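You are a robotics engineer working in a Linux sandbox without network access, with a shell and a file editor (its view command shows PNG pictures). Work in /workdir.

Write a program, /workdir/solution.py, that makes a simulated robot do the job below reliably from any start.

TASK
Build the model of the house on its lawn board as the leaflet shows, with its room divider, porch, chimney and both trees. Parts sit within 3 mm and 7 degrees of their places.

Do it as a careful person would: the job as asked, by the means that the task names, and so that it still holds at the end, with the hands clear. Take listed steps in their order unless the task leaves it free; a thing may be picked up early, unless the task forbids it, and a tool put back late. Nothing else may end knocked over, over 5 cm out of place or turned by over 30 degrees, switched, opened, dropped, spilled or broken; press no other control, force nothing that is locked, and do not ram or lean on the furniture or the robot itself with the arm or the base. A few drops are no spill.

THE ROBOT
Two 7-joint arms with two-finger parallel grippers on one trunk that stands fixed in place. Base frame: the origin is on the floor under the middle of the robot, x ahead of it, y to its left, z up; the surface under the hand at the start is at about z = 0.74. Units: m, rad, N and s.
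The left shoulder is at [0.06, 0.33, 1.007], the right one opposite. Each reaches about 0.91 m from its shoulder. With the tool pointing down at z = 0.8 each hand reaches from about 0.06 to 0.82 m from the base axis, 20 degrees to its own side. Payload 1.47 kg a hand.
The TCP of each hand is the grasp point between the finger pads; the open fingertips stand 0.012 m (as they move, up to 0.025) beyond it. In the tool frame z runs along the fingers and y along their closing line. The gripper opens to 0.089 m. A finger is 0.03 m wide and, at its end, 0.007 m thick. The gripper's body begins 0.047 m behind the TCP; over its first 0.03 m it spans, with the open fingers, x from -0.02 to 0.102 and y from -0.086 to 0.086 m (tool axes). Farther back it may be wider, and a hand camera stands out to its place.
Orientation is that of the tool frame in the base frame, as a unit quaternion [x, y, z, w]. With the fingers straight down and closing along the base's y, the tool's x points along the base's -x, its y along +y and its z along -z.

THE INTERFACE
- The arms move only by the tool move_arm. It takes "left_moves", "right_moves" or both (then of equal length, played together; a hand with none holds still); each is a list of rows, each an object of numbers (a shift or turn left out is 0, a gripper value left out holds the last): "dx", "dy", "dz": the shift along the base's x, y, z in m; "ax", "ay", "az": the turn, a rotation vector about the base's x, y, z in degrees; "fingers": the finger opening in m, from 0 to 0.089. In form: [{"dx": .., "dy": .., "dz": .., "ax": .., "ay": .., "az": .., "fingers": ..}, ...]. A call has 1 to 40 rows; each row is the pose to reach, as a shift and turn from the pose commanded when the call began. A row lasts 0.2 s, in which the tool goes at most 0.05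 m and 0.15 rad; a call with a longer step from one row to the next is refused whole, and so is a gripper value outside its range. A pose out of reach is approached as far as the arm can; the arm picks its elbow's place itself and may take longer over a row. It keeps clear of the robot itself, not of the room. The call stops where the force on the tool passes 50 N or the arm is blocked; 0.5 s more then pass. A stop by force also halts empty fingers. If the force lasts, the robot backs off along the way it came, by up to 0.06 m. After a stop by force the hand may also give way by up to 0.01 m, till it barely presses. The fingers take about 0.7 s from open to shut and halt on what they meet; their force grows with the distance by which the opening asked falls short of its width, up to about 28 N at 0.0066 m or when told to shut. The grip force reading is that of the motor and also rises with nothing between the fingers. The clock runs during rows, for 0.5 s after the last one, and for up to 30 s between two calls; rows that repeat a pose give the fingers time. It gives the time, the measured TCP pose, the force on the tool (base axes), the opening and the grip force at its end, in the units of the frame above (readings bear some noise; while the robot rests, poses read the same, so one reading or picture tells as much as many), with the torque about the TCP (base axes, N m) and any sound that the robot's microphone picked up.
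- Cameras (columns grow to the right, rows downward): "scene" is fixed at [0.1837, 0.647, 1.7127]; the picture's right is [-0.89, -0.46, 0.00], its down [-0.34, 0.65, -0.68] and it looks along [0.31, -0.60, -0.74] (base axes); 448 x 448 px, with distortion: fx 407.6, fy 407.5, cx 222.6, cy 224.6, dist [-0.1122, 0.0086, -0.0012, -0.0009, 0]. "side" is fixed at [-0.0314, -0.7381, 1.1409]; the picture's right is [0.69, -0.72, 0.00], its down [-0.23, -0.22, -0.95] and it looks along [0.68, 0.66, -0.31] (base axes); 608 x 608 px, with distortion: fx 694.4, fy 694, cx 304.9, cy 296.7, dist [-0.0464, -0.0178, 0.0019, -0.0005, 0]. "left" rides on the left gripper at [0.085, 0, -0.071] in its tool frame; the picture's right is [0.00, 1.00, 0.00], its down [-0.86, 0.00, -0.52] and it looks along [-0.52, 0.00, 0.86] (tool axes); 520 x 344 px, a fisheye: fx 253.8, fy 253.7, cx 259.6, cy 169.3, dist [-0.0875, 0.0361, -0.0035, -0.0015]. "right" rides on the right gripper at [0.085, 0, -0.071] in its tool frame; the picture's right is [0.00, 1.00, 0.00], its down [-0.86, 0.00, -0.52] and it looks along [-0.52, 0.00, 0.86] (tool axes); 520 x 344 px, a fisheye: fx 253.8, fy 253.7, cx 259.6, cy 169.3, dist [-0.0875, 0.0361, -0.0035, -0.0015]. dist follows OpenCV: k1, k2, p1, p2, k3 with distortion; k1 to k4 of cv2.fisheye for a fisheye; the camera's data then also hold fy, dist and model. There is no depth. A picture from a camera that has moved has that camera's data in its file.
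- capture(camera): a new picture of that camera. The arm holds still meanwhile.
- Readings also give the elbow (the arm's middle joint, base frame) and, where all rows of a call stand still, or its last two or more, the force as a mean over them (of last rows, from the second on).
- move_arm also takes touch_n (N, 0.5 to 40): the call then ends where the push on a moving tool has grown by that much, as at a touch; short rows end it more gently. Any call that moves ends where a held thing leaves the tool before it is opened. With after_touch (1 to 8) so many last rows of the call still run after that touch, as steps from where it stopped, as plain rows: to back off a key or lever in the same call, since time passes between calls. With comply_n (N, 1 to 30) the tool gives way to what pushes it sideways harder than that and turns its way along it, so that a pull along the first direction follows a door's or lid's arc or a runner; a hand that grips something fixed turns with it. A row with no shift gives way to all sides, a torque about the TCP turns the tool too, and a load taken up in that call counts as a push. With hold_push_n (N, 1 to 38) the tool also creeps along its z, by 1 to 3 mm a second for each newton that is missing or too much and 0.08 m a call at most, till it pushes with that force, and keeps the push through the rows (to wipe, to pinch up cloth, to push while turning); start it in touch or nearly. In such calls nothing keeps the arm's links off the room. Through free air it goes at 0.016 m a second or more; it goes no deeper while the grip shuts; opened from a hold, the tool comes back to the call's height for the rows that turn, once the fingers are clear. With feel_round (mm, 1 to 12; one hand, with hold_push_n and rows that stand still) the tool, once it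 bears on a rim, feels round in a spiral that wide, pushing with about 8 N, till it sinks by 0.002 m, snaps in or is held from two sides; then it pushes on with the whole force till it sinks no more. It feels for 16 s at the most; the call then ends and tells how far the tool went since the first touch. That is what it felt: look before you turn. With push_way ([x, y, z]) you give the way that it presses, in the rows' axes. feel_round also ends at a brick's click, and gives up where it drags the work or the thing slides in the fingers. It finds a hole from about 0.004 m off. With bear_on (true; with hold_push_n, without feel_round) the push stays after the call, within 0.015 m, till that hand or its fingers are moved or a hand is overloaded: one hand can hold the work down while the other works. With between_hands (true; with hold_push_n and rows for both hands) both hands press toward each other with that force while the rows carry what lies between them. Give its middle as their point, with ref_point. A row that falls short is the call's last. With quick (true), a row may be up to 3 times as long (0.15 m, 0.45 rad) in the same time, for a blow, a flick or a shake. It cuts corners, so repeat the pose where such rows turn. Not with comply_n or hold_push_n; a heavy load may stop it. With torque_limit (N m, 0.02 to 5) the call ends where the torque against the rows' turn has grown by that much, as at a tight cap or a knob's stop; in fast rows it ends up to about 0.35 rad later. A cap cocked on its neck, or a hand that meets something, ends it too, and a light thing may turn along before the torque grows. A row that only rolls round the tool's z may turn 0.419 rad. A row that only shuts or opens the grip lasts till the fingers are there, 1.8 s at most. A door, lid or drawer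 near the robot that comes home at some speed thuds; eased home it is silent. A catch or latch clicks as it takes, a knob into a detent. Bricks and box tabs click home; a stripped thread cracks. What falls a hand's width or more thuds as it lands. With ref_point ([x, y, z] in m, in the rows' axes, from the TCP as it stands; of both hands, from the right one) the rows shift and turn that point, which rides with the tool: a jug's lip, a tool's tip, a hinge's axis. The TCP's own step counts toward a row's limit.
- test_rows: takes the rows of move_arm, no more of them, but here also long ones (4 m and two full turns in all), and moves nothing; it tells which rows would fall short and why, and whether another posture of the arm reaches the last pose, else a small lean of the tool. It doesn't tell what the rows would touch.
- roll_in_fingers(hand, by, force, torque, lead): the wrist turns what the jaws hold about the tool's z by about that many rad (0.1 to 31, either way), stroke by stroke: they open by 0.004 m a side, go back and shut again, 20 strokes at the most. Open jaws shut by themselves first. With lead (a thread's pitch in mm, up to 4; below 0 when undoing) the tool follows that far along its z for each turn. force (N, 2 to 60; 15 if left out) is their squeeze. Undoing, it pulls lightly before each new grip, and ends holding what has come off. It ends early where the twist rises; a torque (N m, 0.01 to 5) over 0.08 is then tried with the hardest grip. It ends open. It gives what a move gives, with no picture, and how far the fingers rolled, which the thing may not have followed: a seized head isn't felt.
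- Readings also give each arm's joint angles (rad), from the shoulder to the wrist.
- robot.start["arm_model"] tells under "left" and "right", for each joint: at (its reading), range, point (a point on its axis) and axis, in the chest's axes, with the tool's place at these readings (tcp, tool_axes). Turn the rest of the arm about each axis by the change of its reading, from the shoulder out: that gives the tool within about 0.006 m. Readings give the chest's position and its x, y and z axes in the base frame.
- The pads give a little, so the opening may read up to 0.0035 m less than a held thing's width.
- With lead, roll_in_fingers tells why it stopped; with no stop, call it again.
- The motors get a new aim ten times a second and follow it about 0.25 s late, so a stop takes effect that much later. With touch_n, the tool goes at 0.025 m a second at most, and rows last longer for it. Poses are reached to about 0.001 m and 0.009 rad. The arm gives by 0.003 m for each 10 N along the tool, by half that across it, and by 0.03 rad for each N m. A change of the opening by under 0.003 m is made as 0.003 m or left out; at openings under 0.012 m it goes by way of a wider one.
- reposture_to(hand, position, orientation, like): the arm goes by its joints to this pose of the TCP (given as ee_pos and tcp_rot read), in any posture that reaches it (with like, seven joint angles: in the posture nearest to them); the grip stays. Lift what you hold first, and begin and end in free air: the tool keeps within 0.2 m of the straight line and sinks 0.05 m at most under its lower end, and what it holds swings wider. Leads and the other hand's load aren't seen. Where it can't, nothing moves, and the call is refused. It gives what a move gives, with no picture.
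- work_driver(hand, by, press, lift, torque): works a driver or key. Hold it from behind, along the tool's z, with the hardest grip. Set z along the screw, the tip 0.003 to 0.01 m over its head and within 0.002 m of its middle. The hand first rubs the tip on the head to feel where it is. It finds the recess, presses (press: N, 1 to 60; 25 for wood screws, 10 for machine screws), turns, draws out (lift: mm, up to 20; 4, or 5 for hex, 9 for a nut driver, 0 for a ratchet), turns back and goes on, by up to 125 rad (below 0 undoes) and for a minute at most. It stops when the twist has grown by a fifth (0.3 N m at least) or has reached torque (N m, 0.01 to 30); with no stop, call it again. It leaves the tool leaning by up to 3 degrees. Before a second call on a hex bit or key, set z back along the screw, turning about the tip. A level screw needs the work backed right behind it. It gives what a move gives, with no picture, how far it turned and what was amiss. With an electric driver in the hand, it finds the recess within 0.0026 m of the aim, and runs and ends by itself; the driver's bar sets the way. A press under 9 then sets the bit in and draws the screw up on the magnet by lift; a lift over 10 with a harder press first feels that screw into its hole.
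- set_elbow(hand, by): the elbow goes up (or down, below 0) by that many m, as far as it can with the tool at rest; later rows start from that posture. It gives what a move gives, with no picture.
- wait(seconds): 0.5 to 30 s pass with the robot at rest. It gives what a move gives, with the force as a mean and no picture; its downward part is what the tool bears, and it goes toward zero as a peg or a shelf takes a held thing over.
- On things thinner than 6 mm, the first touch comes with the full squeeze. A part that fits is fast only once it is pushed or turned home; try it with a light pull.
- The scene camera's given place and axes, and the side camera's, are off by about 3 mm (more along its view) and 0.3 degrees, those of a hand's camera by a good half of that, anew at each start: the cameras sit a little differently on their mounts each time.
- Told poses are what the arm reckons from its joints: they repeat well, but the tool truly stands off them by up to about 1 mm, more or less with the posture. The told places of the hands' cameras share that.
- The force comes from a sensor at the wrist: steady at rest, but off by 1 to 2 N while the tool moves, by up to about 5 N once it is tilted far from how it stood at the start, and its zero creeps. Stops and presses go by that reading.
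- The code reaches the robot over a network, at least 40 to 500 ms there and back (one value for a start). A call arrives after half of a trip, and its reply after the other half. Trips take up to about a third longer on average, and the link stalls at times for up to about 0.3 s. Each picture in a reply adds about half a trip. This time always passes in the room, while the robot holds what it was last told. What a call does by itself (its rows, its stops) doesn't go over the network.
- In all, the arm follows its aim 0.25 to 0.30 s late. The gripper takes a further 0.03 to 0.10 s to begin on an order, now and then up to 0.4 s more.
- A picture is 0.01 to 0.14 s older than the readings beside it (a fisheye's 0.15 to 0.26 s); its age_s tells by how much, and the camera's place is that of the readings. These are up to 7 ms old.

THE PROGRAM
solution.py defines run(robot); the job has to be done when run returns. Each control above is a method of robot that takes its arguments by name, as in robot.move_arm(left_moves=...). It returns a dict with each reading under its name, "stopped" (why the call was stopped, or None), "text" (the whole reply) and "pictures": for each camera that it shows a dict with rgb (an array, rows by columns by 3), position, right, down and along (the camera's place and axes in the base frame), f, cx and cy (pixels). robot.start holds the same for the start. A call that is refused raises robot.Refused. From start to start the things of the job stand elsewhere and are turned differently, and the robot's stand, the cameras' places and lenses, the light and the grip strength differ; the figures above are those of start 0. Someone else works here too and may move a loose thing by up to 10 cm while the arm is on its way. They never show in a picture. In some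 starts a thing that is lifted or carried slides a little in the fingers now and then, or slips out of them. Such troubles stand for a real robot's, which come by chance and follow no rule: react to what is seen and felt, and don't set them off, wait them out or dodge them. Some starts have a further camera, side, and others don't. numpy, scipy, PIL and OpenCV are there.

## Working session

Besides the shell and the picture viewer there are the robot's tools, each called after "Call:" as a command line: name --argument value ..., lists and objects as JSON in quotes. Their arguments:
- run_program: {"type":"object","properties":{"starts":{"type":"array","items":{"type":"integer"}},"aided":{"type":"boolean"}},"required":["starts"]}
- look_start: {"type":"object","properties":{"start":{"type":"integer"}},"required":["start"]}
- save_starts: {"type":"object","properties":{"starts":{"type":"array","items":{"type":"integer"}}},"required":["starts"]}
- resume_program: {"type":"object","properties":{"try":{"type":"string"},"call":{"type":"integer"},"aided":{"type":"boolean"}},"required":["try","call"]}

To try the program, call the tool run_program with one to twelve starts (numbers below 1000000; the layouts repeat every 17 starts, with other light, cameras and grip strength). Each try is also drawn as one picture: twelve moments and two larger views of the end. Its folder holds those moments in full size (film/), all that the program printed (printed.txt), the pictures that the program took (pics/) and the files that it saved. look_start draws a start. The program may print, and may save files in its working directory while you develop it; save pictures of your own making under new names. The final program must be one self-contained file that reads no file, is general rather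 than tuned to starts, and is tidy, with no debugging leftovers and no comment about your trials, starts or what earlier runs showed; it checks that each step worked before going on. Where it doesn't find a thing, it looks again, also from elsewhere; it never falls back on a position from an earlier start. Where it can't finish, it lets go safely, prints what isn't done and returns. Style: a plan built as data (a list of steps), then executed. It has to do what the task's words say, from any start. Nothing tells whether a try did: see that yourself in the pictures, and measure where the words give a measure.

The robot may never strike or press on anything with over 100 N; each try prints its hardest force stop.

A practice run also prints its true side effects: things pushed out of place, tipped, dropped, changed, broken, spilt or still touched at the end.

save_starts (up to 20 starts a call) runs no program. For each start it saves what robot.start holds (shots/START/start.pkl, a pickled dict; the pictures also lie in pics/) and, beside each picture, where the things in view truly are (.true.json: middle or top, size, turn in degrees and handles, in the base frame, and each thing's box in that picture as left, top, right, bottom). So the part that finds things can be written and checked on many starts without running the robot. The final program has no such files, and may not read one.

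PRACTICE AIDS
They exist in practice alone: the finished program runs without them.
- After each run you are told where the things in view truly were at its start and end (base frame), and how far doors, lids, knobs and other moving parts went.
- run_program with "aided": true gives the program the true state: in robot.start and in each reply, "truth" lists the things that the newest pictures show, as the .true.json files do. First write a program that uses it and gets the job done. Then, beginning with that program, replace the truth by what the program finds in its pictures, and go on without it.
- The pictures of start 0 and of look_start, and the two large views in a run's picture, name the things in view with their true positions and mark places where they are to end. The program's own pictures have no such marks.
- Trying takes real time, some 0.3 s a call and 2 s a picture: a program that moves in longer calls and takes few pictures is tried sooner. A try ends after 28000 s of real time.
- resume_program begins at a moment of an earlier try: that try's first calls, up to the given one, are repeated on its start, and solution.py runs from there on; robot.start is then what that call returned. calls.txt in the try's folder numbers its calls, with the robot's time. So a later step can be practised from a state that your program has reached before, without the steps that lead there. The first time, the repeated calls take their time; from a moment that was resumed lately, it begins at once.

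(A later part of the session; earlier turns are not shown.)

```bash
cd /workdir; cat src/7_job.py | head -330
```

```text
# ---------------------------------------------------------------------------- the job

@dataclass
class Seat:
    """Where a part goes, and how it is brought there."""
    place: np.ndarray           # its pose on the board or stand
    gates: tuple = (12,)        # heights over that, in mm, at which the aim is checked
    aside: tuple = (0, 0)       # how far, in mm, it keeps from its neighbours on the way down


PLAN = [
    ("survey",),
    ("draw_near", "rack", 3.3),
    ("build", "divider", Seat(socket(-35, 25, 90))),
    ("build", "door", Seat(socket(0, -26))),
    ("build", "doorway wall", Seat(socket(0, -26), (72, 48, 12), (0, -2.5))),
    ("draw_near", "board", 3.5),
    ("build", "window wall", Seat(socket(0, 76), (72, 12), (0, 2.5))),
    ("build", "gable", Seat(socket(81, 25, 90), (79, 12), (2.5, 0))),
    ("build", "gable", Seat(socket(-81, 25, 90), (79, 12), (-2.5, 0))),
    ("push_back", "rack"),
    ("build", "column", Seat(socket(-28, -54))),
    ("build", "column", Seat(socket(28, -54))),
    ("inspect",),
    ("build", "canopy", Seat(socket(0, -54, 90, 48), (23, 11), (0, -2))),
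    ("build", "roof", Seat(socket(0, 25, 0, 55.5))),
    ("build", "chimney", Seat(socket(50, 53), (109, 12))),
    ("push_back", "board"),
    ("build", "maple", Seat(socket(122, -55))),
    ("build", "fir", Seat(socket(-122, -55))),
    ("inspect",),
    ("withdraw",),
]
SURVEY = [(0.42, 0.38, 30), (0.62, 0.36, 25), (0.62, 0.10, 0), (0.42, 0.10, 0)]     # x, outward, heading
SECOND_LOOK = [(0.60, 0.50, -40), (0.65, 0.30, -70), (0.62, 0.05, -150), (0.48, 0.15, -100)]
NUDGES = [(0, 0), (0, 0), (1, 0), (-1, 0), (0, 1), (0, -1), (2, 0), (-2, 0)]        # mm, while seeking a slot
ATTEMPTS = 12
LEEWAY = 0.025      # how far from its place the board or the rack may be left


class Job:
    """Carries out the steps of the plan."""

    def __init__(self, robot):
        self.hands = [Hand(robot, side) for side in HANDS]
        self.scene = Scene()
        self.planner = Planner(self.scene, self.hands)
        self.board = self.scene.stands["board"]
        self.seats = {}     # of the parts that are due so far, in their order
        self.pulls = {}     # where the board or the rack stood, and how it was drawn from there

    # ------------------------------------------------------------------ getting about

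    def other(self, hand):
        return self.hands[hand is self.hands[0]]

    def fly(self, hand, goal, joints=None):
        """Takes a hand up, and over to a pose at the flying height."""
        rise = self.planner.ascent(hand, hand.frame)[1:]
        if rise:
            hand.move(*rise, step=0.045)
        joints = hand.arm.posture(goal) if joints is None else joints
        try:
            hand.reposture(goal, joints)
        except Trouble:
            hand.shift(0.06 * unit(self.resting(hand)[:3, 3] - hand.frame[:3, 3]))
            hand.reposture(goal, joints)

    def resting(self, hand):
        return pose((*RESTING * [1, hand.outward], self.scene.table + FLYING_HEIGHT + 0.02),
                    about(Z, -70 * hand.outward) @ about(Y, -25) @ DOWN)

    def rest(self, hand):
        goal = self.resting(hand)
        if gap(hand.frame, goal)[0] > 0.01:
            self.fly(hand, goal)

    def watch(self, worker, tool):
        """Brings the other hand to where it sees the worker set a part down; gives the hands that can look."""
        watcher, room = self.other(worker), Envelope(WIDE_OPEN, 0.04, 0.04)
        body = gripper_shade(WIDE_OPEN).cloud
        cloud = np.vstack([self.scene.cloud(), apply(worker.frame, body), apply(tool, body)])
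        for goal, _ in self.planner.lookout(watcher, tool[:3, 3] + 0.03 * tool[:3, 2]):
            if not any(room.hits(each, cloud) for each in trace([watcher.frame, goal], 0.05)) \
                    and watcher.can_follow([goal]):
                watcher.move(goal, step=0.045, fingers=WIDE_OPEN)
                return [worker, watcher]
        return [worker]

    # ------------------------------------------------------------------ looking

    def look(self, hand, with_tint=False):
        view = hand.look()
        view.table, view.grippers = self.scene.table, [thing for each in self.hands for thing in each.outline()]
        view.balance(self.scene.known, (0.25, 0.1, 0.05) if with_tint else (0.06, 0.06), with_tint)
        return view

    def sweep(self, hand, stations, with_tint=False):
        """Pictures of one half of the table."""
        self.rest(self.other(hand))
        views = []
        for x, outward, heading in stations:
            tool = pose((x, outward * hand.outward, self.scene.table + FLYING_HEIGHT + 0.02),
                        about(Z, heading * hand.outward) @ DOWN)
            if not views:
                self.fly(hand, tool)
            hand.move(tool, step=0.045, **({} if self.scene.group(hand.tool)[1:] else {"fingers": WIDE_OPEN}))
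            views.append(self.look(hand, with_tint))
        return views

    def survey(self):
        views = []
        for hand in self.hands:
            views += self.sweep(hand, SURVEY, with_tint=True)
            hand.calibrate(views[-len(SURVEY):])
        for root in self.scene.loose * 2:
            if self.scene.locate(root, views) and root is self.board:
                self.scene.table = self.board.frame[2, 3] - BOARD_HEIGHT * MM
        self.find_all()
        self.scene.chart(views)

    def find(self, root):
        """Makes sure that it is known where a loose thing is; if it has been missed before, by more pictures."""
        views = []
        for stations in (SURVEY, SECOND_LOOK):
            if root.local is None:
                views += [view for hand in self.hands for view in self.sweep(hand, stations)]
                if stations is SECOND_LOOK or not root.misses:
                    for other in [*(other for other in self.scene.loose if other.local is not None), root]:
                        self.scene.locate(other, views)
        if root.local is None:
            raise Trouble(f"the {root.name} is nowhere to be seen")

    def find_all(self):
        for root in self.scene.loose:
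            self.find(root)

    def remeasure(self, base, views):
        if base and not self.scene.locate(base, views):
            base.lose()
            raise Trouble(f"the {base.name} is not where it was")

    def sight(self, hands, part, base, **options):
        """Measures a part, held or standing, and the board or stand under it, in the same pictures."""
        views = [self.look(hand) for hand in hands]
        self.remeasure(base, views)
        self.scene.track(part, base, views, **options)

    def look_over(self):
        """Sees from both sides how the parts of the model stand that later ones don't cover."""
        parts, views = [part for part in self.seats if part.base is self.board], []
        for hand in self.hands if parts else ():
            self.rest(self.other(hand))
            for goal, joints in itertools.islice(self.planner.lookout(hand, self.board.middle), 1):
                self.fly(hand, goal, joints)
                views.append(self.look(hand))
        if views:
            self.remeasure(self.board, views)
            for part in [part for k, part in enumerate(parts) if not part.is_under(parts[k + 1:])]:
                self.scene.confirm(part, views, settled=True)

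    # ------------------------------------------------------------------ handling one part

    def take(self, part, plan):
        """Looks at a part from above and from close by, and pinches it."""
        hand, giver, root = plan.hand, self.other(plan.hand), part.base or part
        self.planner.tried.append((part, hand, plan.hold))
        if root is not giver.tool:
            self.rest(giver)
        self.fly(hand, plan.descent[0], plan.joints)
        for path in (None, plan.descent):
            if path:
                hand.move(*path, fingers=plan.pinch.opening)
            view = self.look(hand)
            self.scene.review(view)
            if root is giver.tool:
                self.scene.track(part, None, [self.look(giver), view])
            elif not self.scene.locate(root, [view]):
                root.doubt()
                raise Trouble("it is not where it was")
            if np.any(np.greater(gap(part.stance @ plan.hold, plan.start @ plan.hold), (0.008, 8))):
                raise Trouble("it has moved")
        if part.base in self.scene.stands.values():
            self.scene.track(part, root, [view])
        self.pinch(part, plan)
        if root is giver.tool:
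            giver.grip(giver.pinch.opening)
            giver.move(backed(giver.frame, 2 * STAND_OFF), step=0.015)
            self.rest(giver)

    def pinch(self, part, plan):
        """Goes in from the stand-off and shuts the fingers on a part."""
        hand, tool, handed = plan.hand, part.stance @ plan.hold, part.base is self.other(plan.hand).tool
        if not hand.can_follow([tool] if handed else [tool, *plan.route[::4], plan.route[-1], plan.goal @ plan.hold]):
            raise Trouble("the arm can't follow the path")
        lean = apply((part.frame - part.stance) @ plan.hold, 0.012 * Z)
        hand.move(shifted(backed(tool, STAND_OFF - 0.01), lean))
        if np.linalg.norm(lean) > 0.003:
            hand.approach(shifted(tool, lean))
        hand.approach(tool)
        part.frame = part.stance
        clearance = Envelope(plan.pinch.opening, 0).extent(tool, 2).min() - apply(part.frame, part.shape.hull)[:, 2].min()
        if part.base is None and clearance < 0.007 and plan.pinch.across < 30:
            hand.hover(clearance)
        if any(plan.pinch.snug):
            step = part.frame[:3, :3] @ plan.pinch.snug * MM
            hand.shift(step, step=1.5 * MM, touch=4)
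            part.frame = shifted(part.frame, (hand.frame - tool)[:3, 3] - 0.6 * step)
        hand.grip(0)
        if hand.width < 0.002 and not handed:
            part.doubt()
        if not -0.004 < hand.width - plan.pinch.width < 0.002:
            raise Trouble(f"the fingers closed on {hand.width / MM:.1f} mm")
        error = inverse(hand.frame) @ part.frame @ plan.hold
        hand.pinch, part.base = plan.pinch, hand.tool
        part.local = pose(error[:3, 3] * [1, 0, 1], turn(turn_vector(error[:3, :3]) * Y)) @ inverse(plan.hold)
        part.grasped = part.local

    def holds(self, hand, part):
        return part.base is hand.tool and hand.width > hand.pinch.width - 0.005

    def carry(self, hand, part, goal, route=None):
        """Lifts the held part and takes it over to above a pose."""
        route = route or self.planner.onward(hand, part, goal)
        if not route:
            raise Trouble("it can't be carried there")
        hand.shift(min(0.015, route[0][2, 3] - hand.frame[2, 3]) * Z, step=0.005)
        hand.move(*route, step=0.032)

    def steer(self, hand, part, goal):
        """Brings the held part to a pose near by, as exactly as the arm allows."""
        if np.linalg.norm((goal - part.frame)[:2, 3]) > 0.02:
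            raise Trouble("it is no longer over its place")
        hand.move(goal @ inverse(part.local), step=0.01)
        for _ in range(3):
            error = goal[:3, 3] - part.frame[:3, 3]
            if np.linalg.norm(error[:2]) < 0.35 * MM:
                break
            hand.shift(error)

    def insert(self, hand, part, base, place, seat):
        """Lowers the held part through its gates into its seat, and lets go of it there."""
        def goal(height, aside=(0, 0)):
            return shifted(base.frame @ place, base.frame[:3, :3] @ np.r_[aside, height] * MM)

        def height():
            return (part.frame[2, 3] - goal(0)[2, 3]) / MM

        def levels():
            return goal(0)[2, 3], goal(FOOT)[2, 3]

        hands = self.watch(hand, goal(0) @ inverse(part.local))
        self.sight(hands, part, base)
        for gate in [gate for gate in seat.gates if gate < height() + 20]:
            for nudge in NUDGES:
                self.steer(hand, part, goal(height(), np.add(seat.aside, nudge)))
                if hand.shift((gate - height()) * MM * Z, step=0.005, touch=5):
                    self.sight(hands, part, base, settled=True)
                    break
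                self.sight(hands, part, base, levels=levels())
                hand.shift(0.008 * Z)
            else:
                raise Trouble("something is in its way")
        drift = np.zeros(2)     # by how much the arm comes down beside its aim
        for nudge in NUDGES:
            aim = np.multiply(seat.aside, 0.1) + nudge
            self.steer(hand, part, goal(seat.gates[-1], aim - drift))
            hand.shift(-(height() + 6) * MM * Z, step=1.5 * MM, touch=7)
            if 1.2 < height() < FOOT - 1.2:
                hand.shift(-(height() + 3) * MM * Z, step=1.5 * MM, touch=12)
            self.sight(hands, part, base, settled=True, levels=levels())
            if np.max(apply(part.frame - goal(0), part.shape.hull)[:, 2]) < 3.8 * MM:
                break
            drift = np.clip(drift + 0.6 * ((part.frame - goal(0, aim))[:3, 3] @ base.frame[:3, :2]) / MM, -2, 2)
            hand.shift((seat.gates[-1] - height() + 2) * MM * Z, step=0.005)
            self.sight(hands, part, base)
        else:
            hand.shift((seat.gates[0] + 5 - height()) * MM * Z, step=0.005)
            raise Trouble("it does not go home")
        self.release(hand, part, base)
        part.local, views = place, [self.look(each) for each in hands]
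        self.remeasure(base, views)
        self.scene.confirm(part, views)
        if not part.sits(base, place):
            raise Trouble("it did not stay in its place")

    def lay_down(self, hand, part, goal):
        """Sets the held part on the table."""
        self.sight(self.watch(hand, goal @ inverse(part.local)), part, None)
        hand.move(shifted(goal @ inverse(part.local), 0.012 * Z), step=0.02)
        hand.shift(-0.015 * Z, step=1.5 * MM, touch=4)
        self.release(hand, part, None)
        if not self.scene.locate(part, [self.look(hand)]):
            part.lose()
            raise Trouble(f"the {part.name} did not stay where it was laid")

    def release(self, hand, part, base):
        part.attach(base)
        hand.grip(hand.pinch.opening)
        hand.move(backed(hand.frame, STAND_OFF), step=0.012)

    def free_hands(self):
        """Opens the hands after a mishap; what they still hold is set down on the table."""
        for hand in self.hands:
            for part in self.scene.group(hand.tool)[1:]:
                if not self.holds(hand, part):
                    part.lose()
            is_low = hand.frame[2, 3] < self.scene.table + FLYING_HEIGHT
            if is_low and hand.width < 0.085 and not self.scene.group(hand.tool)[1:]:
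                hand.grip(min(hand.width + 0.012, WIDE_OPEN))
                hand.move(backed(hand.frame, 0.03), step=0.012)
        for hand in self.hands:
            for part in self.scene.group(hand.tool)[1:]:
                self.set_aside(hand, part)

    def set_aside(self, hand, part):
        """Lays the held part on a free spot, or else lowers it where it is until it rests."""
        self.rest(self.other(hand))
        for goal, route in self.planner.restings(hand, part, self.free_spots(part)):
            self.carry(hand, part, goal, route)
            return self.lay_down(hand, part, goal)
        hand.shift((self.scene.table - hand.frame[2, 3]) * Z, step=0.005, touch=4)
        self.release(hand, part, None)
        part.lose()

    def persist(self, what, action, remedy=None):
        """Tries an action a few times; after each mishap it frees the hands and sees how things stand."""
        for count in range(ATTEMPTS):
```

```bash
cd /workdir; cat src/7_job.py | tail -n +331
```

```text
            try:
                if count:
                    self.free_hands()
                    self.find_all()
                    self.look_over()
                self.find_all()
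                if count > 2 and remedy:
                    remedy()
                return action()
            except Trouble as trouble:
                print(f"{what}: {trouble}")
        raise Trouble(f"the {what} could not be done")

    # ------------------------------------------------------------------ making room

    def lane(self, name):
        """Poses that cover where the board or the rack is drawn, and where the fingers push it back."""
        home, pull = self.pulls[name]
        end = pull + 0.03 * unit(pull) * (np.linalg.norm(pull) > LEEWAY)
        return [shifted(home, share * end) for share in (0, 0.5, 1)]

    def free_spots(self, part):
        lanes = [apply(frame, SHAPES[name].cloud) for name in self.pulls for frame in self.lane(name)]
        return self.planner.spots(part, lanes)

    def unblock(self, part, ways, fixed=()):
        """The first of some ways to move a part, or None; parts that hinder it are moved off, unless they are fixed."""
        near = [other for other in self.scene.strays
                if other not in (part, *fixed) and np.linalg.norm(other.middle - part.middle) < 0.15]
        near.sort(key=lambda other: np.linalg.norm(other.middle - part.middle))
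        for count in range(len(near) + 1):
            for plan in ways(near[:count]):
                if count == 0:
                    return plan
                hindrance = near[count - 1]
                return self.park(hindrance, (part, *fixed)) and self.unblock(part, ways, (hindrance, *fixed))

    def park(self, part, fixed=()):
        """Moves a loose part out of the way, if it can: the maple, which stands badly, into the holder."""
        holder = self.scene.stands["holder"]
        for place in TREE_SOCKETS if part.name == "maple" and holder.local is not None else ():
            for plan in self.planner.transfers(part, [part.frame], [holder.frame @ place]):
                self.bring(part, plan, holder, Seat(place))
                return True
        return self.lay_anew(part, fixed=fixed)

    def remove(self, part, fixed=()):
        """Insists on moving a loose part out of the way."""
        if not self.park(part, fixed):
            self.slide(part)
            raise Trouble(f"the {part.name} is still in the way")

    def lay_anew(self, part, onward=None, fixed=()):
        """Lays a loose part on a free spot, if it can; with onward, on one from which that finds a way."""
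        plan = self.unblock(part, lambda others: self.planner.detours(part, self.free_spots(part), others, onward), fixed)
        if plan:
            self.take(part, plan)
            self.carry(plan.hand, part, plan.goal, plan.route)
            self.lay_down(plan.hand, part, plan.goal)
        return bool(plan)

    def slide(self, part):
        """Pushes or draws a part that can't be pinched where it lies to a better place, with the shut fingertips."""
        for way, run_up, (hand, tool, arrival) in self.planner.slides(part):
            self.planner.tried.append((part, unit(way)))
            self.arrive(hand, arrival, part, 0)
            part.lose()
            if run_up:
                hand.approach(tool)
                hand.shift(way + run_up * unit(way), step=0.005, touch=4)
                hand.shift(-0.003 * unit(way))
            elif not hand.move(shifted(tool, -0.006 * Z), step=0.004, touch=3):
                hand.rub(way, 6)
            hand.move(backed(hand.frame, STAND_OFF))
            return
        part.doubt()

    def arrive(self, hand, arrival, root, opening):
        """Brings the empty hand to the stand-off of a stroke, and checks that the thing to be moved is still there."""
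        _, joints, descent = arrival
        self.rest(self.other(hand))
        self.fly(hand, descent[0], joints)
        hand.move(*descent, fingers=opening)
        before = root.frame
        if not self.scene.locate(root, [self.look(hand)]):
            root.doubt()
        if root.local is None or root.error(before)[0] > 0.008:
            raise Trouble(f"the {root.name} is not where it was")

    def hand_over(self, part, plan, goal):
        """Holds a part out to the other hand; gives the way for that to take it on."""
        giver = plan.hand
        self.take(part, plan)
        self.carry(giver, part, plan.goal, plan.route)
        self.sight([giver], part, None)
        for meeting in self.planner.meetings(part, giver):
            meeting = min(meeting @ part.symmetries(), key=lambda each: gap(each, part.frame)[1])
            tool = meeting @ inverse(part.local)
            onward = self.planner.takeover(part, giver, plan.pinch, meeting, inverse(part.local), [goal], margin=0.002)
            if onward and gap(tool, giver.frame)[1] < 70 and giver.can_follow([tool]):
                giver.move(tool, step=0.02)
                return onward
        raise Trouble("the other hand can't take it over")

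    def choose(self, part, goal):
        """A way to take a part to a pose, after laying it anew or holding it out to the other hand if need be."""
        for kind in (self.planner.transfers, self.planner.handovers):
            def ways(starts, ignoring):
                return kind(part, starts, [goal], ignoring)

            plan = self.unblock(part, lambda ignoring: ways([part.stance], ignoring))
            if not plan and part.base is None and self.lay_anew(part, ways):
                plan = next(ways([part.frame], ()), None)
                if not plan:
                    raise Trouble("it did not come to lie as planned")
            if plan:
                return plan if kind == self.planner.transfers else self.hand_over(part, plan, goal)
        if part.base is None:
            self.slide(part)
        raise Trouble("there was no way to take it from where it lay")

    def bring(self, part, plan, base, seat):
        """Takes a part to a seat; if it won't go in, it is put back where it came from."""
        hand, source, origin = plan.hand, part.base, upright(part.local)
        place = min(seat.place @ part.symmetries(), key=lambda each: gap(base.frame @ each, plan.goal)[1])
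        self.take(part, plan)
        for route in (plan.route, None):
            try:
                self.find(base)
                self.carry(hand, part, base.frame @ place, route)
                return self.insert(hand, part, base, place, seat)
            except Trouble as trouble:
                if not self.holds(hand, part):
                    raise
                print(f"{part.name}: {trouble}")
        if source in self.scene.stands.values() and source is not base:
            self.find(source)
            self.carry(hand, part, source.frame @ origin)
            self.insert(hand, part, source, origin, Seat(origin))
        raise Trouble("it had to be put down")

    # ------------------------------------------------------------------ the steps

    def build(self, name, seat):
        """Adds a part to the model."""
        def remedy():
            if self.planner.effort(part, self.board.frame @ seat.place) > 2:
                self.draw_near("board", 2)

        part = next(part for part in self.scene.parts if part.name == name and part not in self.seats)
        self.seats[part] = seat
        self.planner.tried.clear()
        self.persist(name, self.complete, remedy)

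    def complete(self):
        """Brings each part that is due and isn't in its seat there, after clearing the board of stray ones."""
        for part, seat in [(part, seat) for part, seat in self.seats.items() if not part.sits(self.board, seat.place)]:
            for other in self.scene.strays:
                spot = apply(inverse(self.board.frame), other.middle)
                if other is not part and np.all(np.abs(spot[:2]) < (0.15, 0.1)):
                    self.remove(other, [part])
            self.find_all()
            self.bring(part, self.choose(part, self.board.frame @ seat.place), self.board, seat)

    def needed_pull(self, stand, effort):
        """How far the board or the rack must come for the arms to work on all of it within some effort."""
        if stand is self.board:
            parts = {part.name: part for part in self.scene.parts if part.base is not stand}
            poses = [(parts[name], shifted(stand.frame @ seat.place, seat.gates[0] * MM * Z))
                     for _, name, seat in (step for step in PLAN if step[0] == "build") if name in parts]
        else:
            poses = [(part, shifted(part.frame, 0.06 * Z)) for part in self.scene.group(stand)[1:]]
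        for pull in np.arange(0, 0.2, 0.02)[:, None] * -stand.frame[:3, 1] * [1, 1, 0]:
            limit = 0.8 * effort if pull.any() else effort
            if all(self.planner.effort(part, shifted(frame, pull)) < limit for part, frame in poses):
                break
        return pull

    def draw_near(self, name, effort):
        """Draws the board or the rack closer by a wall that stands in it, if it is too far away."""
        stand = self.scene.stands[name]
        walls = [part for part in self.scene.group(stand) if part.name in dict(STOCK["rack"])]

        def attempt():
            pull = self.needed_pull(stand, effort)
            if not pull.any() or not walls:
                return
            wall = min(walls, key=lambda part: part.middle[0])
            home = self.pulls[name][0] if name in self.pulls else stand.frame
            self.pulls[name] = home, stand.frame[:3, 3] - home[:3, 3] + pull
            for part in reversed(self.scene.strays):
                if part.base is None and any(touches(stand.shape, frame, apply(part.frame, part.shape.cloud), 0.012)
                                             for frame in self.lane(name)):
                    self.remove(part)
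            self.drag(stand, wall, pull)
            if self.needed_pull(stand, effort).any():
                raise Trouble("it is still too far away")

        if not any(part.name == "roof" for part in self.scene.group(self.board)):
            self.planner.tried.clear()
            self.persist(f"pull on the {name}", attempt)

    def drag(self, stand, wall, way):
        """Moves a board or rack by one of its walls, and leaves that wall upright."""
        plan, place = self.choose(wall, shifted(wall.stance, way)), upright(wall.local)
        self.take(wall, plan)
        hand, before = plan.hand, plan.hand.frame
        try:
            hand.shift(way + 0.004 * unit(way), step=0.005, touch=20)
            stand.frame = shifted(stand.frame, (hand.frame - before)[:3, 3] * [1, 1, 0] - 0.003 * unit(way))
            if self.scene.locate(stand, [self.look(hand)]):
                hand.move(stand.frame @ place @ inverse(wall.local), step=0.005, touch=10)
        finally:
            self.release(hand, wall, stand)
            wall.local = place
        self.sight([hand], wall, stand)

    def push_back(self, name):
        """Pushes the board or the rack back to where it was drawn from."""
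        stand, (home, _) = self.scene.stands[name], self.pulls.get(name, (None, None))

        def missing():
            self.find(stand)
            return (home - stand.frame)[:3, 3] @ stand.frame[:3, 1]

        def attempt():
            if missing() > LEEWAY:
                self.shove(stand, missing())
            if missing() > LEEWAY:
                raise Trouble("it is not back yet")

        if home is not None:
            self.persist(f"push on the {name}", attempt)
            del self.pulls[name]

    def shove(self, stand, distance):
        """Pushes a board or rack away, with the open fingertips against its near side."""
        self.find(stand)
        axes, way = stand.frame[:3, :3], stand.frame[:3, 1]
        point = apply(stand.frame, (stand.shape.hull[:, 1].min() - 0.035) * Y) * [1, 1, 0] + (self.scene.table + 0.004) * Z
        group = self.scene.group(stand)
        cloud = np.vstack([self.scene.cloud(without=group),
                           *(apply(part.frame, part.shape.cloud) + distance * way for part in group[1:])])
        stroke = self.planner.stroke(point, (distance + 0.02) * way, axes, WIDE_OPEN, (180, 0), cloud)
        if not stroke:
            raise Trouble("there is no room for the fingers")
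        hand, tool, arrival = stroke
        self.arrive(hand, arrival, stand, WIDE_OPEN)
        hand.approach(tool)
        hand.shift((distance + 0.019) * way, step=0.005, touch=20)
        stand.frame = shifted(stand.frame, max((hand.frame[:3, 3] - tool[:3, 3]) @ way - 0.019, 0) * way)
        hand.move(shifted(hand.frame, -0.02 * way), shifted(hand.frame, 0.08 * Z - 0.02 * way), step=0.02)
        if not self.scene.locate(stand, [self.look(hand)]):
            stand.lose()

    def inspect(self):
        """Looks the model over, and sets again whatever has left its place."""
        def attempt():
            self.look_over()
            self.find_all()
            self.complete()

        self.persist("check of the model", attempt)

    def withdraw(self):
        """Lets go of everything, and takes both hands away from the table."""
        for _ in range(3):
            with suppress(Trouble):
                self.free_hands()
                for hand in self.hands:
                    self.rest(hand)
                return


def run(robot):
    job, left = Job(robot), list(PLAN)
    try:
        while left:
            action, *arguments = left[0]
            getattr(job, action)(*arguments)
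            left.pop(0)
        print("The house is built.")
    except Exception as trouble:
        print(f"Stopped: {trouble}.")
        print("Not done:", ", ".join(" ".join(step[:2]) for step in left if step[0] != "withdraw"))
        job.withdraw()
```

```bash
cd /workdir; cat src/6_planner.py
```

```text
# ---------------------------------------------------------------------------- planning

FLYING_HEIGHT = 0.26    # over the table, where an arm may change its posture
STAND_OFF = 0.045       # from a grasp, where the hand takes its last look
PUSHING_HEIGHTS = (0.5, 6, 12, 19, 21, 30, 45, 60, 80)      # of the fingertips over the table, in mm

# Where a pinched point may lie on the pads (aside of their middle, short of their tips; mm), and at what cost.
ON_POINT = {(0, 12): 0, (0, 7): 0.6, (5, 7): 0.8, (5, 4.5): 1.6, (10, 3.5): 2.5, (12.5, 2.5): 3.5}
ON_RIM = {(0, 12): 0, (0, 7): 0.3, (0, 4): 0.6, (0, 1): 1, (0, -2): 1.6, (0, -5): 2.5}
ON_SHEET = {(0, 7): 0, (0, 3): 0.3, (0, 1.5): 0.8, (7, 1.5): 1.3, (12, 1.5): 2}


@dataclass(eq=False)
class Pinch:
    """A way to hold a part, in its own frame and in millimetres."""
    across: float           # its width between the pads
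    points: list            # the middles between the pads
    pads: dict
    sweep: int = 50         # degrees by which the hand may lean either way round the closing line
    closing: tuple = (0, 1, 0)
    side: tuple = (0, 0, 1)     # from where the hand comes
    snug: tuple = (0, 0, 0)     # a last step of the open fingers, up against a shoulder of the part

    @property
    def width(self):
        return self.across * MM

    @property
    def opening(self):
        return min(self.width + (0.014 if self.across > 30 else 0.011), WIDE_OPEN)

    @cached_property
    def grasps(self):
        """Poses of the tool in the part's frame, and how much worse each holds it than the best."""
        axes = np.array([np.cross(self.closing, self.side), self.closing, self.side]).T
        pads = {(way * aside, depth): cost for (aside, depth), cost in self.pads.items() for way in (1, -1)}
        holds, costs = [], []
        for point, angle, (aside, depth), flip in itertools.product(
                self.points, range(-self.sweep, self.sweep + 1, 10), pads, (0, 180)):
            rotation = axes @ about(Y, angle) @ about(Z, flip) @ DOWN
            pad = np.array([aside * MM, 0, finger_reach(self.width) - depth * MM])
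            holds.append(pose(np.array(point) * MM - rotation @ pad, rotation))
            costs.append(pads[aside, depth] + (np.hypot(*point[:2]) / 50) ** 2)
        return np.array(holds), np.array(costs)


def by_rim(xs, z, across=8, sweep=50):
    return Pinch(across, [(x, 0, z) for x in xs], ON_RIM, sweep)


def by_height(xs, height, sweep=0, pads=ON_SHEET):
    return Pinch(height, [(x, 0, height / 2) for x in xs], pads, sweep, (0, 0, 1), (0, 1, 0))


def by_eave(side):
    down = unit(np.array([0, side, -PITCH]))
    return Pinch(4.7, [(x, 56 * side, 14.65) for x in (0, -35, 35)], ON_RIM, 30, tuple(np.cross(X, down)), tuple(down))


# The first pinch of a part suits its seat; the others are for picking it up where that one can't.
LONG_WALL = by_rim((0, -28, 28, -56, 56), 65), by_rim((-62, 62), 62, sweep=100)
BY_TRUNK = Pinch(8, [(0, 0, 9)], ON_POINT, 130)
PINCHES = {
    "divider": [by_rim((0, -28, 28), 58), by_rim((-33, 33), 55, sweep=100), by_height((0, -18, 18), 68)],
    "door": [by_rim((0,), 41, sweep=90), Pinch(24, [(0, 0, 41), (0, 0, 30), (0, 0, 18)], ON_SHEET, 100, (1, 0, 0)),
             by_height((0,), 52, 90)],
    "doorway wall": [*LONG_WALL, by_height((-43, 43), 75)],
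    "window wall": [*LONG_WALL, by_height((0, -25, 25, -45, 45), 75)],
    "gable": [Pinch(8, [(0, 0, 95), (-28, 0, 80), (28, 0, 80)], ON_RIM), by_rim((-43, 43), 68, sweep=100),
              Pinch(80, [(0, 0, -10.5)], {(0, 3): 0, (0, 1.5): 0.5}, 0, (1, 0, 0), (0, 1, 0), (0, 0, 5.5))],
    "column": [Pinch(10, [(0, 0, 44)], ON_POINT, 100), Pinch(10, [(0, 0, 12), (0, 0, 28)], ON_POINT, 130),
               by_height((0,), 64, 0, {(0, 3.5): 0, (7, 3.5): 0.5, (12, 3.5): 1})],
    "canopy": [Pinch(80, [(0, 0, 5)], ON_SHEET), Pinch(46, [(0, y, 5) for y in (0, -20, 20)], ON_SHEET, 100, (1, 0, 0)),
               Pinch(80, [(-11, 0, 5), (11, 0, 5)], ON_SHEET, 100),
               Pinch(10, [(11, y, 5) for y in (0, -28, 28)], ON_RIM, 100, (0, 0, 1), (1, 0, 0))],
    "roof": [by_rim((0, -25, 25, -50, 50), 57, 9.6), by_eave(1), by_eave(-1)],
    "chimney": [Pinch(22, [(0, 0, 133)], ON_POINT, 100),
                Pinch(17.7, [(0, 0, z) for z in (105, 70, 35, 12)], ON_POINT, 130)],
    "maple": [Pinch(38, [(0, 0, 45)], ON_POINT, 100), BY_TRUNK],
    "fir": [Pinch(34, [(0, 0, 31)], ON_POINT, 100), Pinch(27, [(0, 0, 48)], ON_POINT, 100), BY_TRUNK],
}


def backed(tool, distance):
    return shifted(tool, -distance * tool[:3, 2])


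class Envelope:
    """The room that the gripper needs at some opening, and to shut from there to some width."""

    def __init__(self, opening, fingers=1.5 * MM, body=4 * MM, width=None):
        self.boxes = gripper_boxes(opening)
        self.boxes += np.where(np.arange(len(self.boxes)) < 4, fingers, body)[:, None, None] * [[-1], [1]]
        self.boxes[:2, 1, 2] = finger_reach(width) + 0.5 * MM if width else self.boxes[:2, 1, 2]
        corners = np.vstack([list(itertools.product(*box.T)) for box in self.boxes])
        self.corners = corners[ConvexHull(corners).vertices]

    @property
    def cloud(self):
        return np.vstack([np.mgrid[tuple(slice(a, b, 1j * (2 + (b - a) // 0.012)) for a, b in box.T)].reshape(3, -1).T
                          for box in self.boxes])

    def extent(self, tools, axis):
        """The corners' coordinates along an axis of the base."""
        return tools[..., axis, :3] @ self.corners.T + tools[..., axis, 3:]

    def hits(self, tool, cloud):
        points = within(self.corners, tool, cloud, 0)
        return any(np.all((points > low) & (points < high), axis=1).any() for low, high in self.boxes)


@dataclass
class Transfer:
    """A way for one hand to move a part."""
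    hand: Hand
    pinch: Pinch
    start: np.ndarray       # the part's pose before
    goal: np.ndarray        # and after
    hold: np.ndarray        # the tool's pose in the part's frame
    joints: np.ndarray      # the posture in which the hand arrives over the part
    descent: list           # the tool's poses from there to its stand-off
    route: list             # and from over the start to over the goal


class Planner:
    """Chooses hands, grasps and paths that keep clear of what is in the scene."""

    def __init__(self, scene, hands):
        self.scene, self.hands, self.tried = scene, hands, []

    def ascent(self, hand, tool):
        """Poses from this one up to the flying height, drawing in as far as the arm needs to."""
        path, top = [tool], self.scene.table + FLYING_HEIGHT
        limit = max(0.96, hand.arm.stretch(tool))
        while path[-1][2, 3] < top - MM:
            tool = shifted(tool, Z * min(0.04, top - tool[2, 3]))
            while hand.arm.stretch(tool) > limit:
                tool = shifted(tool, 0.005 * unit((hand.arm.shoulder - tool[:3, 3]) * [1, 1, 0]))
            path.append(tool)
        return path

    def strain(self, tools, envelope, farthest):
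        """How awkward poses of the tool are for each hand; infinite where they can't be had."""
        tilt = np.degrees(np.arccos(np.clip(-tools[..., 2, 2], -1, 1)))
        heights = envelope.extent(tools, 2) - self.scene.table
        room = np.all((heights > 0) & (envelope.extent(tools, 0) < farthest + 0.15 * heights), axis=-1)
        costs = []
        for hand in self.hands:
            stretch = hand.arm.stretch(tools)
            cost = (tilt / 35) ** 2 + (np.maximum(stretch - 0.9, 0) / 0.05) ** 2 + 0.5 * stretch \
                + np.maximum(np.abs(hand.arm.roll(tools)) - 2.3, 0) * 2
            costs.append(np.where(room & (stretch < 0.985), cost, np.inf))
        return np.array(costs)

    def options(self, part, pinch, frames):
        """The part's poses that look like these, the tool's poses for each grasp of them, and their strain."""
        alike = (np.asarray(frames)[:, None] @ part.symmetries()).reshape(-1, 4, 4)
        tools = alike @ pinch.grasps[0][:, None]
        board = self.scene.stands["board"]
        farthest = np.maximum((alike[:, 0, :3] @ part.shape.hull.T + alike[:, 0, 3:]).max(axis=1, keepdims=True),
                              apply(board.frame, board.shape.hull)[:, 0].max()) + 0.055
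        return alike, tools, self.strain(tools, Envelope(pinch.opening, 0.5 * MM, width=pinch.width), farthest)

    def effort(self, part, frame):
        """The least strain with which a part can be held at some pose."""
        pinch = PINCHES[part.name][0]
        return np.min(self.options(part, pinch, [frame])[2].min(axis=(0, 2)) + pinch.grasps[1])

    def transfers(self, part, starts, goals, ignoring=(), hands=None, besides=()):
        """Ways to move a part from one of some poses to one of some others, the easiest first."""
        if not len(starts) or not len(goals):
            return
        if np.array_equal(starts[0], part.stance) and part.is_under(set(self.scene.strays) - {part, *ignoring}):
            return
        cloud = self.scene.cloud(without=(part, *ignoring))
        for pinch in PINCHES[part.name]:
            yield from self.transfers_by(pinch, hands or self.hands, part, starts, goals, np.vstack([cloud, *besides]), cloud)

    def transfers_by(self, pinch, hands, part, starts, goals, *clouds):
        holds, penalties = pinch.grasps
        penalties = np.array([penalties + sum(0.2 + 0.5 * (np.abs(holds - hold)[:, 2].max(axis=1) < 0.003)
                                              for *whose, hold in self.tried if whose == [part, hand])
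                              + (0 if hand in hands else np.inf) for hand in self.hands])
        shut, spread = Envelope(pinch.width + 1.5 * MM, 0, 2 * MM), Envelope(pinch.opening, width=pinch.width)
        frames, tools, costs = zip(*(self.options(part, pinch, each) for each in (starts, goals)))
        totals = costs[0].min(axis=2) + costs[1].min(axis=2) + penalties

        @lru_cache(maxsize=None)
        def is_free(end, grasp, index):
            tool = tools[end][grasp, index]
            return not any(spread.hits(each, clouds[end]) for each in (
                tool, backed(tool, STAND_OFF / 2), backed(tool, STAND_OFF), shifted(tool, 0.02 * Z), shifted(tool, 0.05 * Z)))

        routes = 0
        while totals.min() < np.inf and routes < 25:
            side, grasp = np.unravel_index(totals.argmin(), totals.shape)
            hand, (first, second) = self.hands[side], (cost[side, grasp] for cost in costs)
            rolls = [hand.arm.roll(each[grasp]) for each in tools]
            pairs = first[:, None] + second + 0.15 * np.abs(rolls[0][:, None] - rolls[1])
            i, j = np.unravel_index(pairs.argmin(), pairs.shape)
            pick, place = tools[0][grasp, i], tools[1][grasp, j]
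            if shut.hits(holds[grasp], part.shape.cloud):
                first[:] = np.inf
            elif not is_free(0, grasp, i):
                first[i] = np.inf
            elif not is_free(1, grasp, j) or hand.arm.posture(place) is None:
                second[j] = np.inf
            elif not (arrival := self.arrival(hand, pick, spread, clouds[0])):
                first[i] = np.inf
            else:
                second[j], routes = np.inf, routes + 1
                route = self.route(hand, part.shape, holds[grasp], pick, place, arrival[0], pinch.opening, clouds[1])
                if route:
                    start = frames[0][i - i % len(part.symmetries())]
                    hold = inverse(start) @ pick
                    yield Transfer(hand, pinch, start, place @ inverse(hold), hold, *arrival[1:], route)
            totals[side, grasp] = first.min() + second.min() + penalties[side, grasp]

    def can_lift(self, part, frame, ignoring=()):
        return any(self.transfers(part, [frame], [shifted(frame, 0.2 * Z - 0.1 * X)], ignoring))

    def detours(self, part, spots, ignoring=(), onward=None):
        """Ways to lay a part on one of some spots; with onward, on one from which that finds a way."""
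        for first in range(0, len(spots) * self.can_lift(part, part.frame, ignoring), 12):
            goals = spots[first:first + 12]
            if onward:
                goals = [plan.start for plan in itertools.islice(onward(goals, ignoring), 3)]
            yield from self.transfers(part, [part.frame], goals, ignoring)

    def meetings(self, part, giver):
        """Poses in which one hand may hold a part out to the other."""
        point = max(0.48, self.scene.area[0, 0] + 0.07), 0, self.scene.table + 0.21
        flips = (0,) if len(part.symmetries()) > 1 else (0, 180)
        for heading, tilt, flip in itertools.product((0, 25, -25), (45, 62), flips):
            meeting = pose(rotation=about(Z, heading) @ about(X, tilt * giver.outward) @ about(Z, flip))
            yield shifted(meeting, point - apply(meeting, part.shape.middle))

    def takeover(self, part, giver, pinch, meeting, hold, goals, ignoring=(), margin=0.005):
        """A way for the other hand to take a part that is held out on to one of some poses, or None."""
        body = Envelope(pinch.opening, margin, 2 * margin).cloud
        takers = [hand for hand in self.hands if hand is not giver]
        return next(self.transfers(part, [meeting], goals, ignoring, takers, [apply(meeting @ hold, body)]), None)

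    def handovers(self, part, starts, goals, ignoring=()):
        """Ways for one hand to hold a part out so that the other can take it on to one of some poses."""
        if part.shape.radius > 0.05 and any(self.can_lift(part, start, ignoring) for start in starts[:3]):
            for giver, meeting in itertools.chain(*zip(*([(hand, each) for each in self.meetings(part, hand)]
                                                         for hand in self.hands))):
                for plan in itertools.islice(self.transfers(part, starts, [meeting], ignoring, [giver]), 4):
                    if self.takeover(part, giver, plan.pinch, plan.goal, plan.hold, goals, ignoring):
                        yield plan

    def stroke(self, point, way, axes, opening, headings, cloud):
        """A hand, its pose with the fingertips at a point, and its arrival there, for a push along a way; or None."""
        envelope = Envelope(opening)
        for lean, heading, hand in itertools.product((0, 15, 30, 45), headings, self.hands[::1 if point[1] > 0 else -1]):
            tool = pose(rotation=axes @ about(Z, 90) @ about(Y, -lean) @ about(Z, heading) @ DOWN)
            corners = apply(tool, envelope.corners)
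            tool = shifted(tool, point - corners[corners[:, 2] < corners[:, 2].min() + MM].mean(axis=0))
            path = [tool, *trace([tool, shifted(tool, way)], 0.01)]
            if hand.arm.stretch(np.array(path)).max() < 0.98 and not any(envelope.hits(each, cloud) for each in path):
                arrival = self.arrival(hand, tool, envelope, self.scene.cloud())
                if arrival and hand.arm.follow(path, arrival[0]) is not None:
                    return hand, tool, arrival

    def room(self, part, frame, cloud):
        """How far a part at some pose is from the points of a cloud that stand up beside it, 5 cm at most."""
        beside = cloud[cloud[:, 2] > apply(frame, part.shape.hull)[:, 2].min() + 3 * MM]
        return part.shape.depth(within(part.shape.hull, frame, beside, 0.05)).min(initial=0.05)

    def escapes(self, part, cloud):
        """Ways along which a part could slide to where it has more room, the most promising first."""
        low, high = np.sort([*self.scene.area, part.middle[:2]], axis=0)[::2]
        high[0] = min(high[0], max(0.7, part.middle[0]))
        stands = [thing for thing in self.scene.around(part) if thing.name in self.scene.stands]
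        ways, found = [stand.frame[:3, :3] @ about(Z, degrees) @ X for degrees in range(0, 360, 45)
                       for stand in stands or [self.scene.stands["board"]]], []
        for way in ways:
            doubt = 0.025 * sum(whose == [part] and way @ old > 0.9 for *whose, old in self.tried)
            for length in np.arange(1, 17) / 100:
                end = part.middle + length * way
                if np.any((end[:2] < low - MM) | (end[:2] > high + MM)):
                    break
                if touches(part.shape, shifted(part.frame, length * way + 3 * MM * Z), cloud, -2.5 * MM):
                    found.append((0.1 + doubt + 0.02 * way[0], 0.04 * way, None))     # a nudge may still free it
                    break
                if length in (0.02, 0.03, 0.05, 0.08, 0.12, 0.16):
                    frame = self.scene.dropped(part, shifted(part.frame, (length - 0.005) * way))
                    cost = 0.1 * length + 0.2 * max(end[0] - 0.62, 0) - self.room(part, frame, cloud)
                    found.append((cost + doubt, length * way, frame))
        found.sort(key=lambda each: each[0])
        yield from (way for _, way, frame in found[:10] if frame is not None and self.can_lift(part, frame))
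        yield from (way for _, way, _ in found)

    def contacts(self, part, way):
        """Where the shut fingertips may start, beside a part or on it, how far short of it, and turned how far."""
        way, centre = unit(way), apply(part.frame, part.shape.centre)
        points = apply(part.frame, part.shape.cloud)
        points = points[np.abs((points - centre) @ np.cross(Z, way)) < 0.015]
        for height, (half, turns) in itertools.product(PUSHING_HEIGHTS, ((0.007, (90, -90)), (0.015, (0, 180)))):
            level = self.scene.table + height * MM
            if np.any(points[:, 2] > level + 4 * MM):
                back = ((points[points[:, 2] > level] - centre) @ way).min() - half - 0.006
                yield np.r_[(centre + back * way)[:2], level], 0.006, turns
        top = apply(part.frame, part.shape.facing(part.frame[2, :3]))
        for aim in (centre + share * part.shape.radius * way for share in (0, 0.3, 0.5)):
            point = top[np.argmin(np.linalg.norm((top - aim)[:, :2], axis=1) - 0.1 * top[:, 2])]
            for aside in (0 * X, X, -X, Y, -Y):
                yield point + 0.005 * aside, 0, (90, -90, 0, 180)

    def slides(self, part):
        """Ways to slide a part that can't be pinched, the fingertips' run-up (none from above), and their stroke."""
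        cloud, axes = self.scene.cloud(without=[part]), self.scene.stands["board"].frame[:3, :3]
        for way in self.escapes(part, cloud):
            bearing = np.degrees(np.arctan2(-way @ axes[:, 0], way @ axes[:, 1]))
            for point, run_up, turns in self.contacts(part, way):
                if stroke := self.stroke(point, way + run_up * unit(way), axes, 0, np.add(turns, bearing), cloud):
                    yield way, run_up, stroke

    def arrival(self, hand, pick, envelope, cloud):
        """The posture at a grasp, that at the flying height over it, and the way down to the stand-off."""
        path = self.ascent(hand, backed(pick, STAND_OFF))
        if len(path) < 3:
            path.append(backed(path[-1], 0.08))
        low = hand.arm.posture(pick)
        high = None if low is None else hand.arm.follow(path, low)
        if high is not None and not any(envelope.hits(tool, cloud) for tool in path):
            return low, high, path[::-1]

    def route(self, hand, shape, hold, pick, place, joints, opening, cloud):
        """The lowest free way over from one grasp pose to another that the arm can follow, or None."""
        if np.all(np.less(gap(pick, place), (0.015, 12))):
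            return [shifted(pick, 0.012 * Z), shifted(place, 0.014 * Z)]
        change = Rotation.from_matrix(place[:3, :3] @ pick[:3, :3].T)
        spin = (2 * np.arctan2(*change.as_quat()[2:]) + np.pi) % (2 * np.pi) - np.pi
        lean = turn_vector(turn(-spin * Z) @ change.as_matrix())
        envelope, inward = Envelope(opening, 0.01, 0.01), unit((hand.arm.shoulder - pick[:3, 3]) * [1, 1, 0])
        for spin, bow in itertools.product((spin, spin - 2 * np.pi * np.sign(spin)), (0, 0.08)):
            count = 2 + int(max(gap(pick, place)[0] / 0.03, (abs(spin) + np.linalg.norm(lean)) / 0.13))
            path = np.array([pose(between(pick, place, share)[:3, 3] + bow * np.sin(np.pi * share) * inward,
                                  turn(share * spin * Z) @ turn(share * lean) @ pick[:3, :3])
                             for share in np.linspace(0, 1, count)])
            path[:, 2, 3] += 0.03
            if hand.arm.stretch(path).max() > 0.99 or hand.arm.follow(path, joints) is None:
                continue
            for tool in path:
                while envelope.hits(tool, cloud) or touches(shape, tool @ inverse(hold), cloud, 0.015) \
                        or min(envelope.extent(tool, 2).min(), apply(tool @ inverse(hold), shape.hull)[:, 2].min()) \
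                        < self.scene.table + 0.015:
                    tool[2, 3] += 0.01
            steps = np.abs(np.arange(count)[:, None] - np.arange(count))
            path[:, 2, 3] = np.max(path[:, 2, 3] - 0.012 * np.maximum(steps - 1, 0), axis=1)
            if hand.arm.stretch(path).max() < 0.99 and hand.arm.follow([*path, place], joints) is not None:
                return list(path)

    def onward(self, hand, part, goal):
        """The way for a part that is in the hand already."""
        hold = inverse(part.local)
        return self.route(hand, part.shape, hold, hand.frame, goal @ hold, hand.joints, hand.width,
                          self.scene.cloud(without=[part]))

    def restings(self, hand, part, spots):
        """Poses on some spots, and ways there, in which a hand can let go of the part that it holds."""
        goals = (np.array(spots).reshape(-1, 1, 4, 4) @ part.symmetries()).reshape(-1, 4, 4)
        envelope, cloud = Envelope(hand.pinch.opening, 0.5 * MM), self.scene.cloud(without=[part])
        costs = self.strain(goals @ inverse(part.local), envelope, 1)[self.hands.index(hand)]
        for k in np.argsort(costs)[:40]:
            if costs[k] < np.inf and not envelope.hits(goals[k] @ inverse(part.local), cloud):
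                if route := self.onward(hand, part, goals[k]):
                    yield goals[k], route

    def spots(self, part, reserved):
        """Free places on the table for a part: first as it lies now, but turned anyhow, and the roomiest first."""
        cell, (low, high) = 0.005, self.scene.area
        taken = np.vstack([self.scene.cloud(without=[part]), *reserved])[:, :2]
        free = np.ones(((high - low) / cell + 1).astype(int), np.uint8)
        cells = ((taken - low) / cell).astype(int)
        free[tuple(cells[np.all((cells >= 0) & (cells < free.shape), axis=1)].T)] = 0
        room = cv2.distanceTransform(free, cv2.DIST_L2, 3) * cell
        grid = np.mgrid[low[0]:high[0]:0.02, low[1]:high[1]:0.02].reshape(2, -1).T
        spots = []
        for attitude in sorted(part.attitudes(), key=part.nearness, reverse=True):
            found = []
            for degrees in range(0, 360, 30):
                frame = part.resting(about(Z, degrees) @ attitude, self.scene.table)
                outline = apply(frame, part.shape.cloud[::len(part.shape.cloud) // 80])[:, :2]
                places = grid[np.all((grid + outline.min(axis=0) > low) & (grid + outline.max(axis=0) < high), axis=1)]
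                cells = ((places[:, None] + outline - low) / cell).astype(int)
                clear = np.minimum(room[cells[..., 0], cells[..., 1]].min(axis=1), 0.05)
                worth = np.minimum(clear, places[:, 0] + outline[:, 0].min() - low[0] + 0.02) \
                    - 0.05 * np.linalg.norm(places - part.middle[:2], axis=1) - 0.2 * np.maximum(places[:, 0] - 0.62, 0)
                found += [(worth[k], shifted(frame, np.r_[places[k], 0]))
                          for k in np.argsort(-worth)[:90:6] if clear[k] > 0.02]
            spots += [frame for _, frame in sorted(found, key=lambda pair: -pair[0])[:96]]
        return spots

    def lookout(self, hand, point):
        """A pose of the tool from which its camera watches a point from the side, and the posture there."""
        for degrees, distance in itertools.product((70, 50, 90), (0.23, 0.27)):
            rotation = about(Z, -hand.outward * degrees)
            tool = pose(np.r_[point[:2], self.scene.table + 0.235] - distance * rotation[:, 0],
                        rotation @ about(Y, -25) @ DOWN)
            joints = hand.arm.posture(tool)
            if joints is not None:
                yield tool, joints
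```

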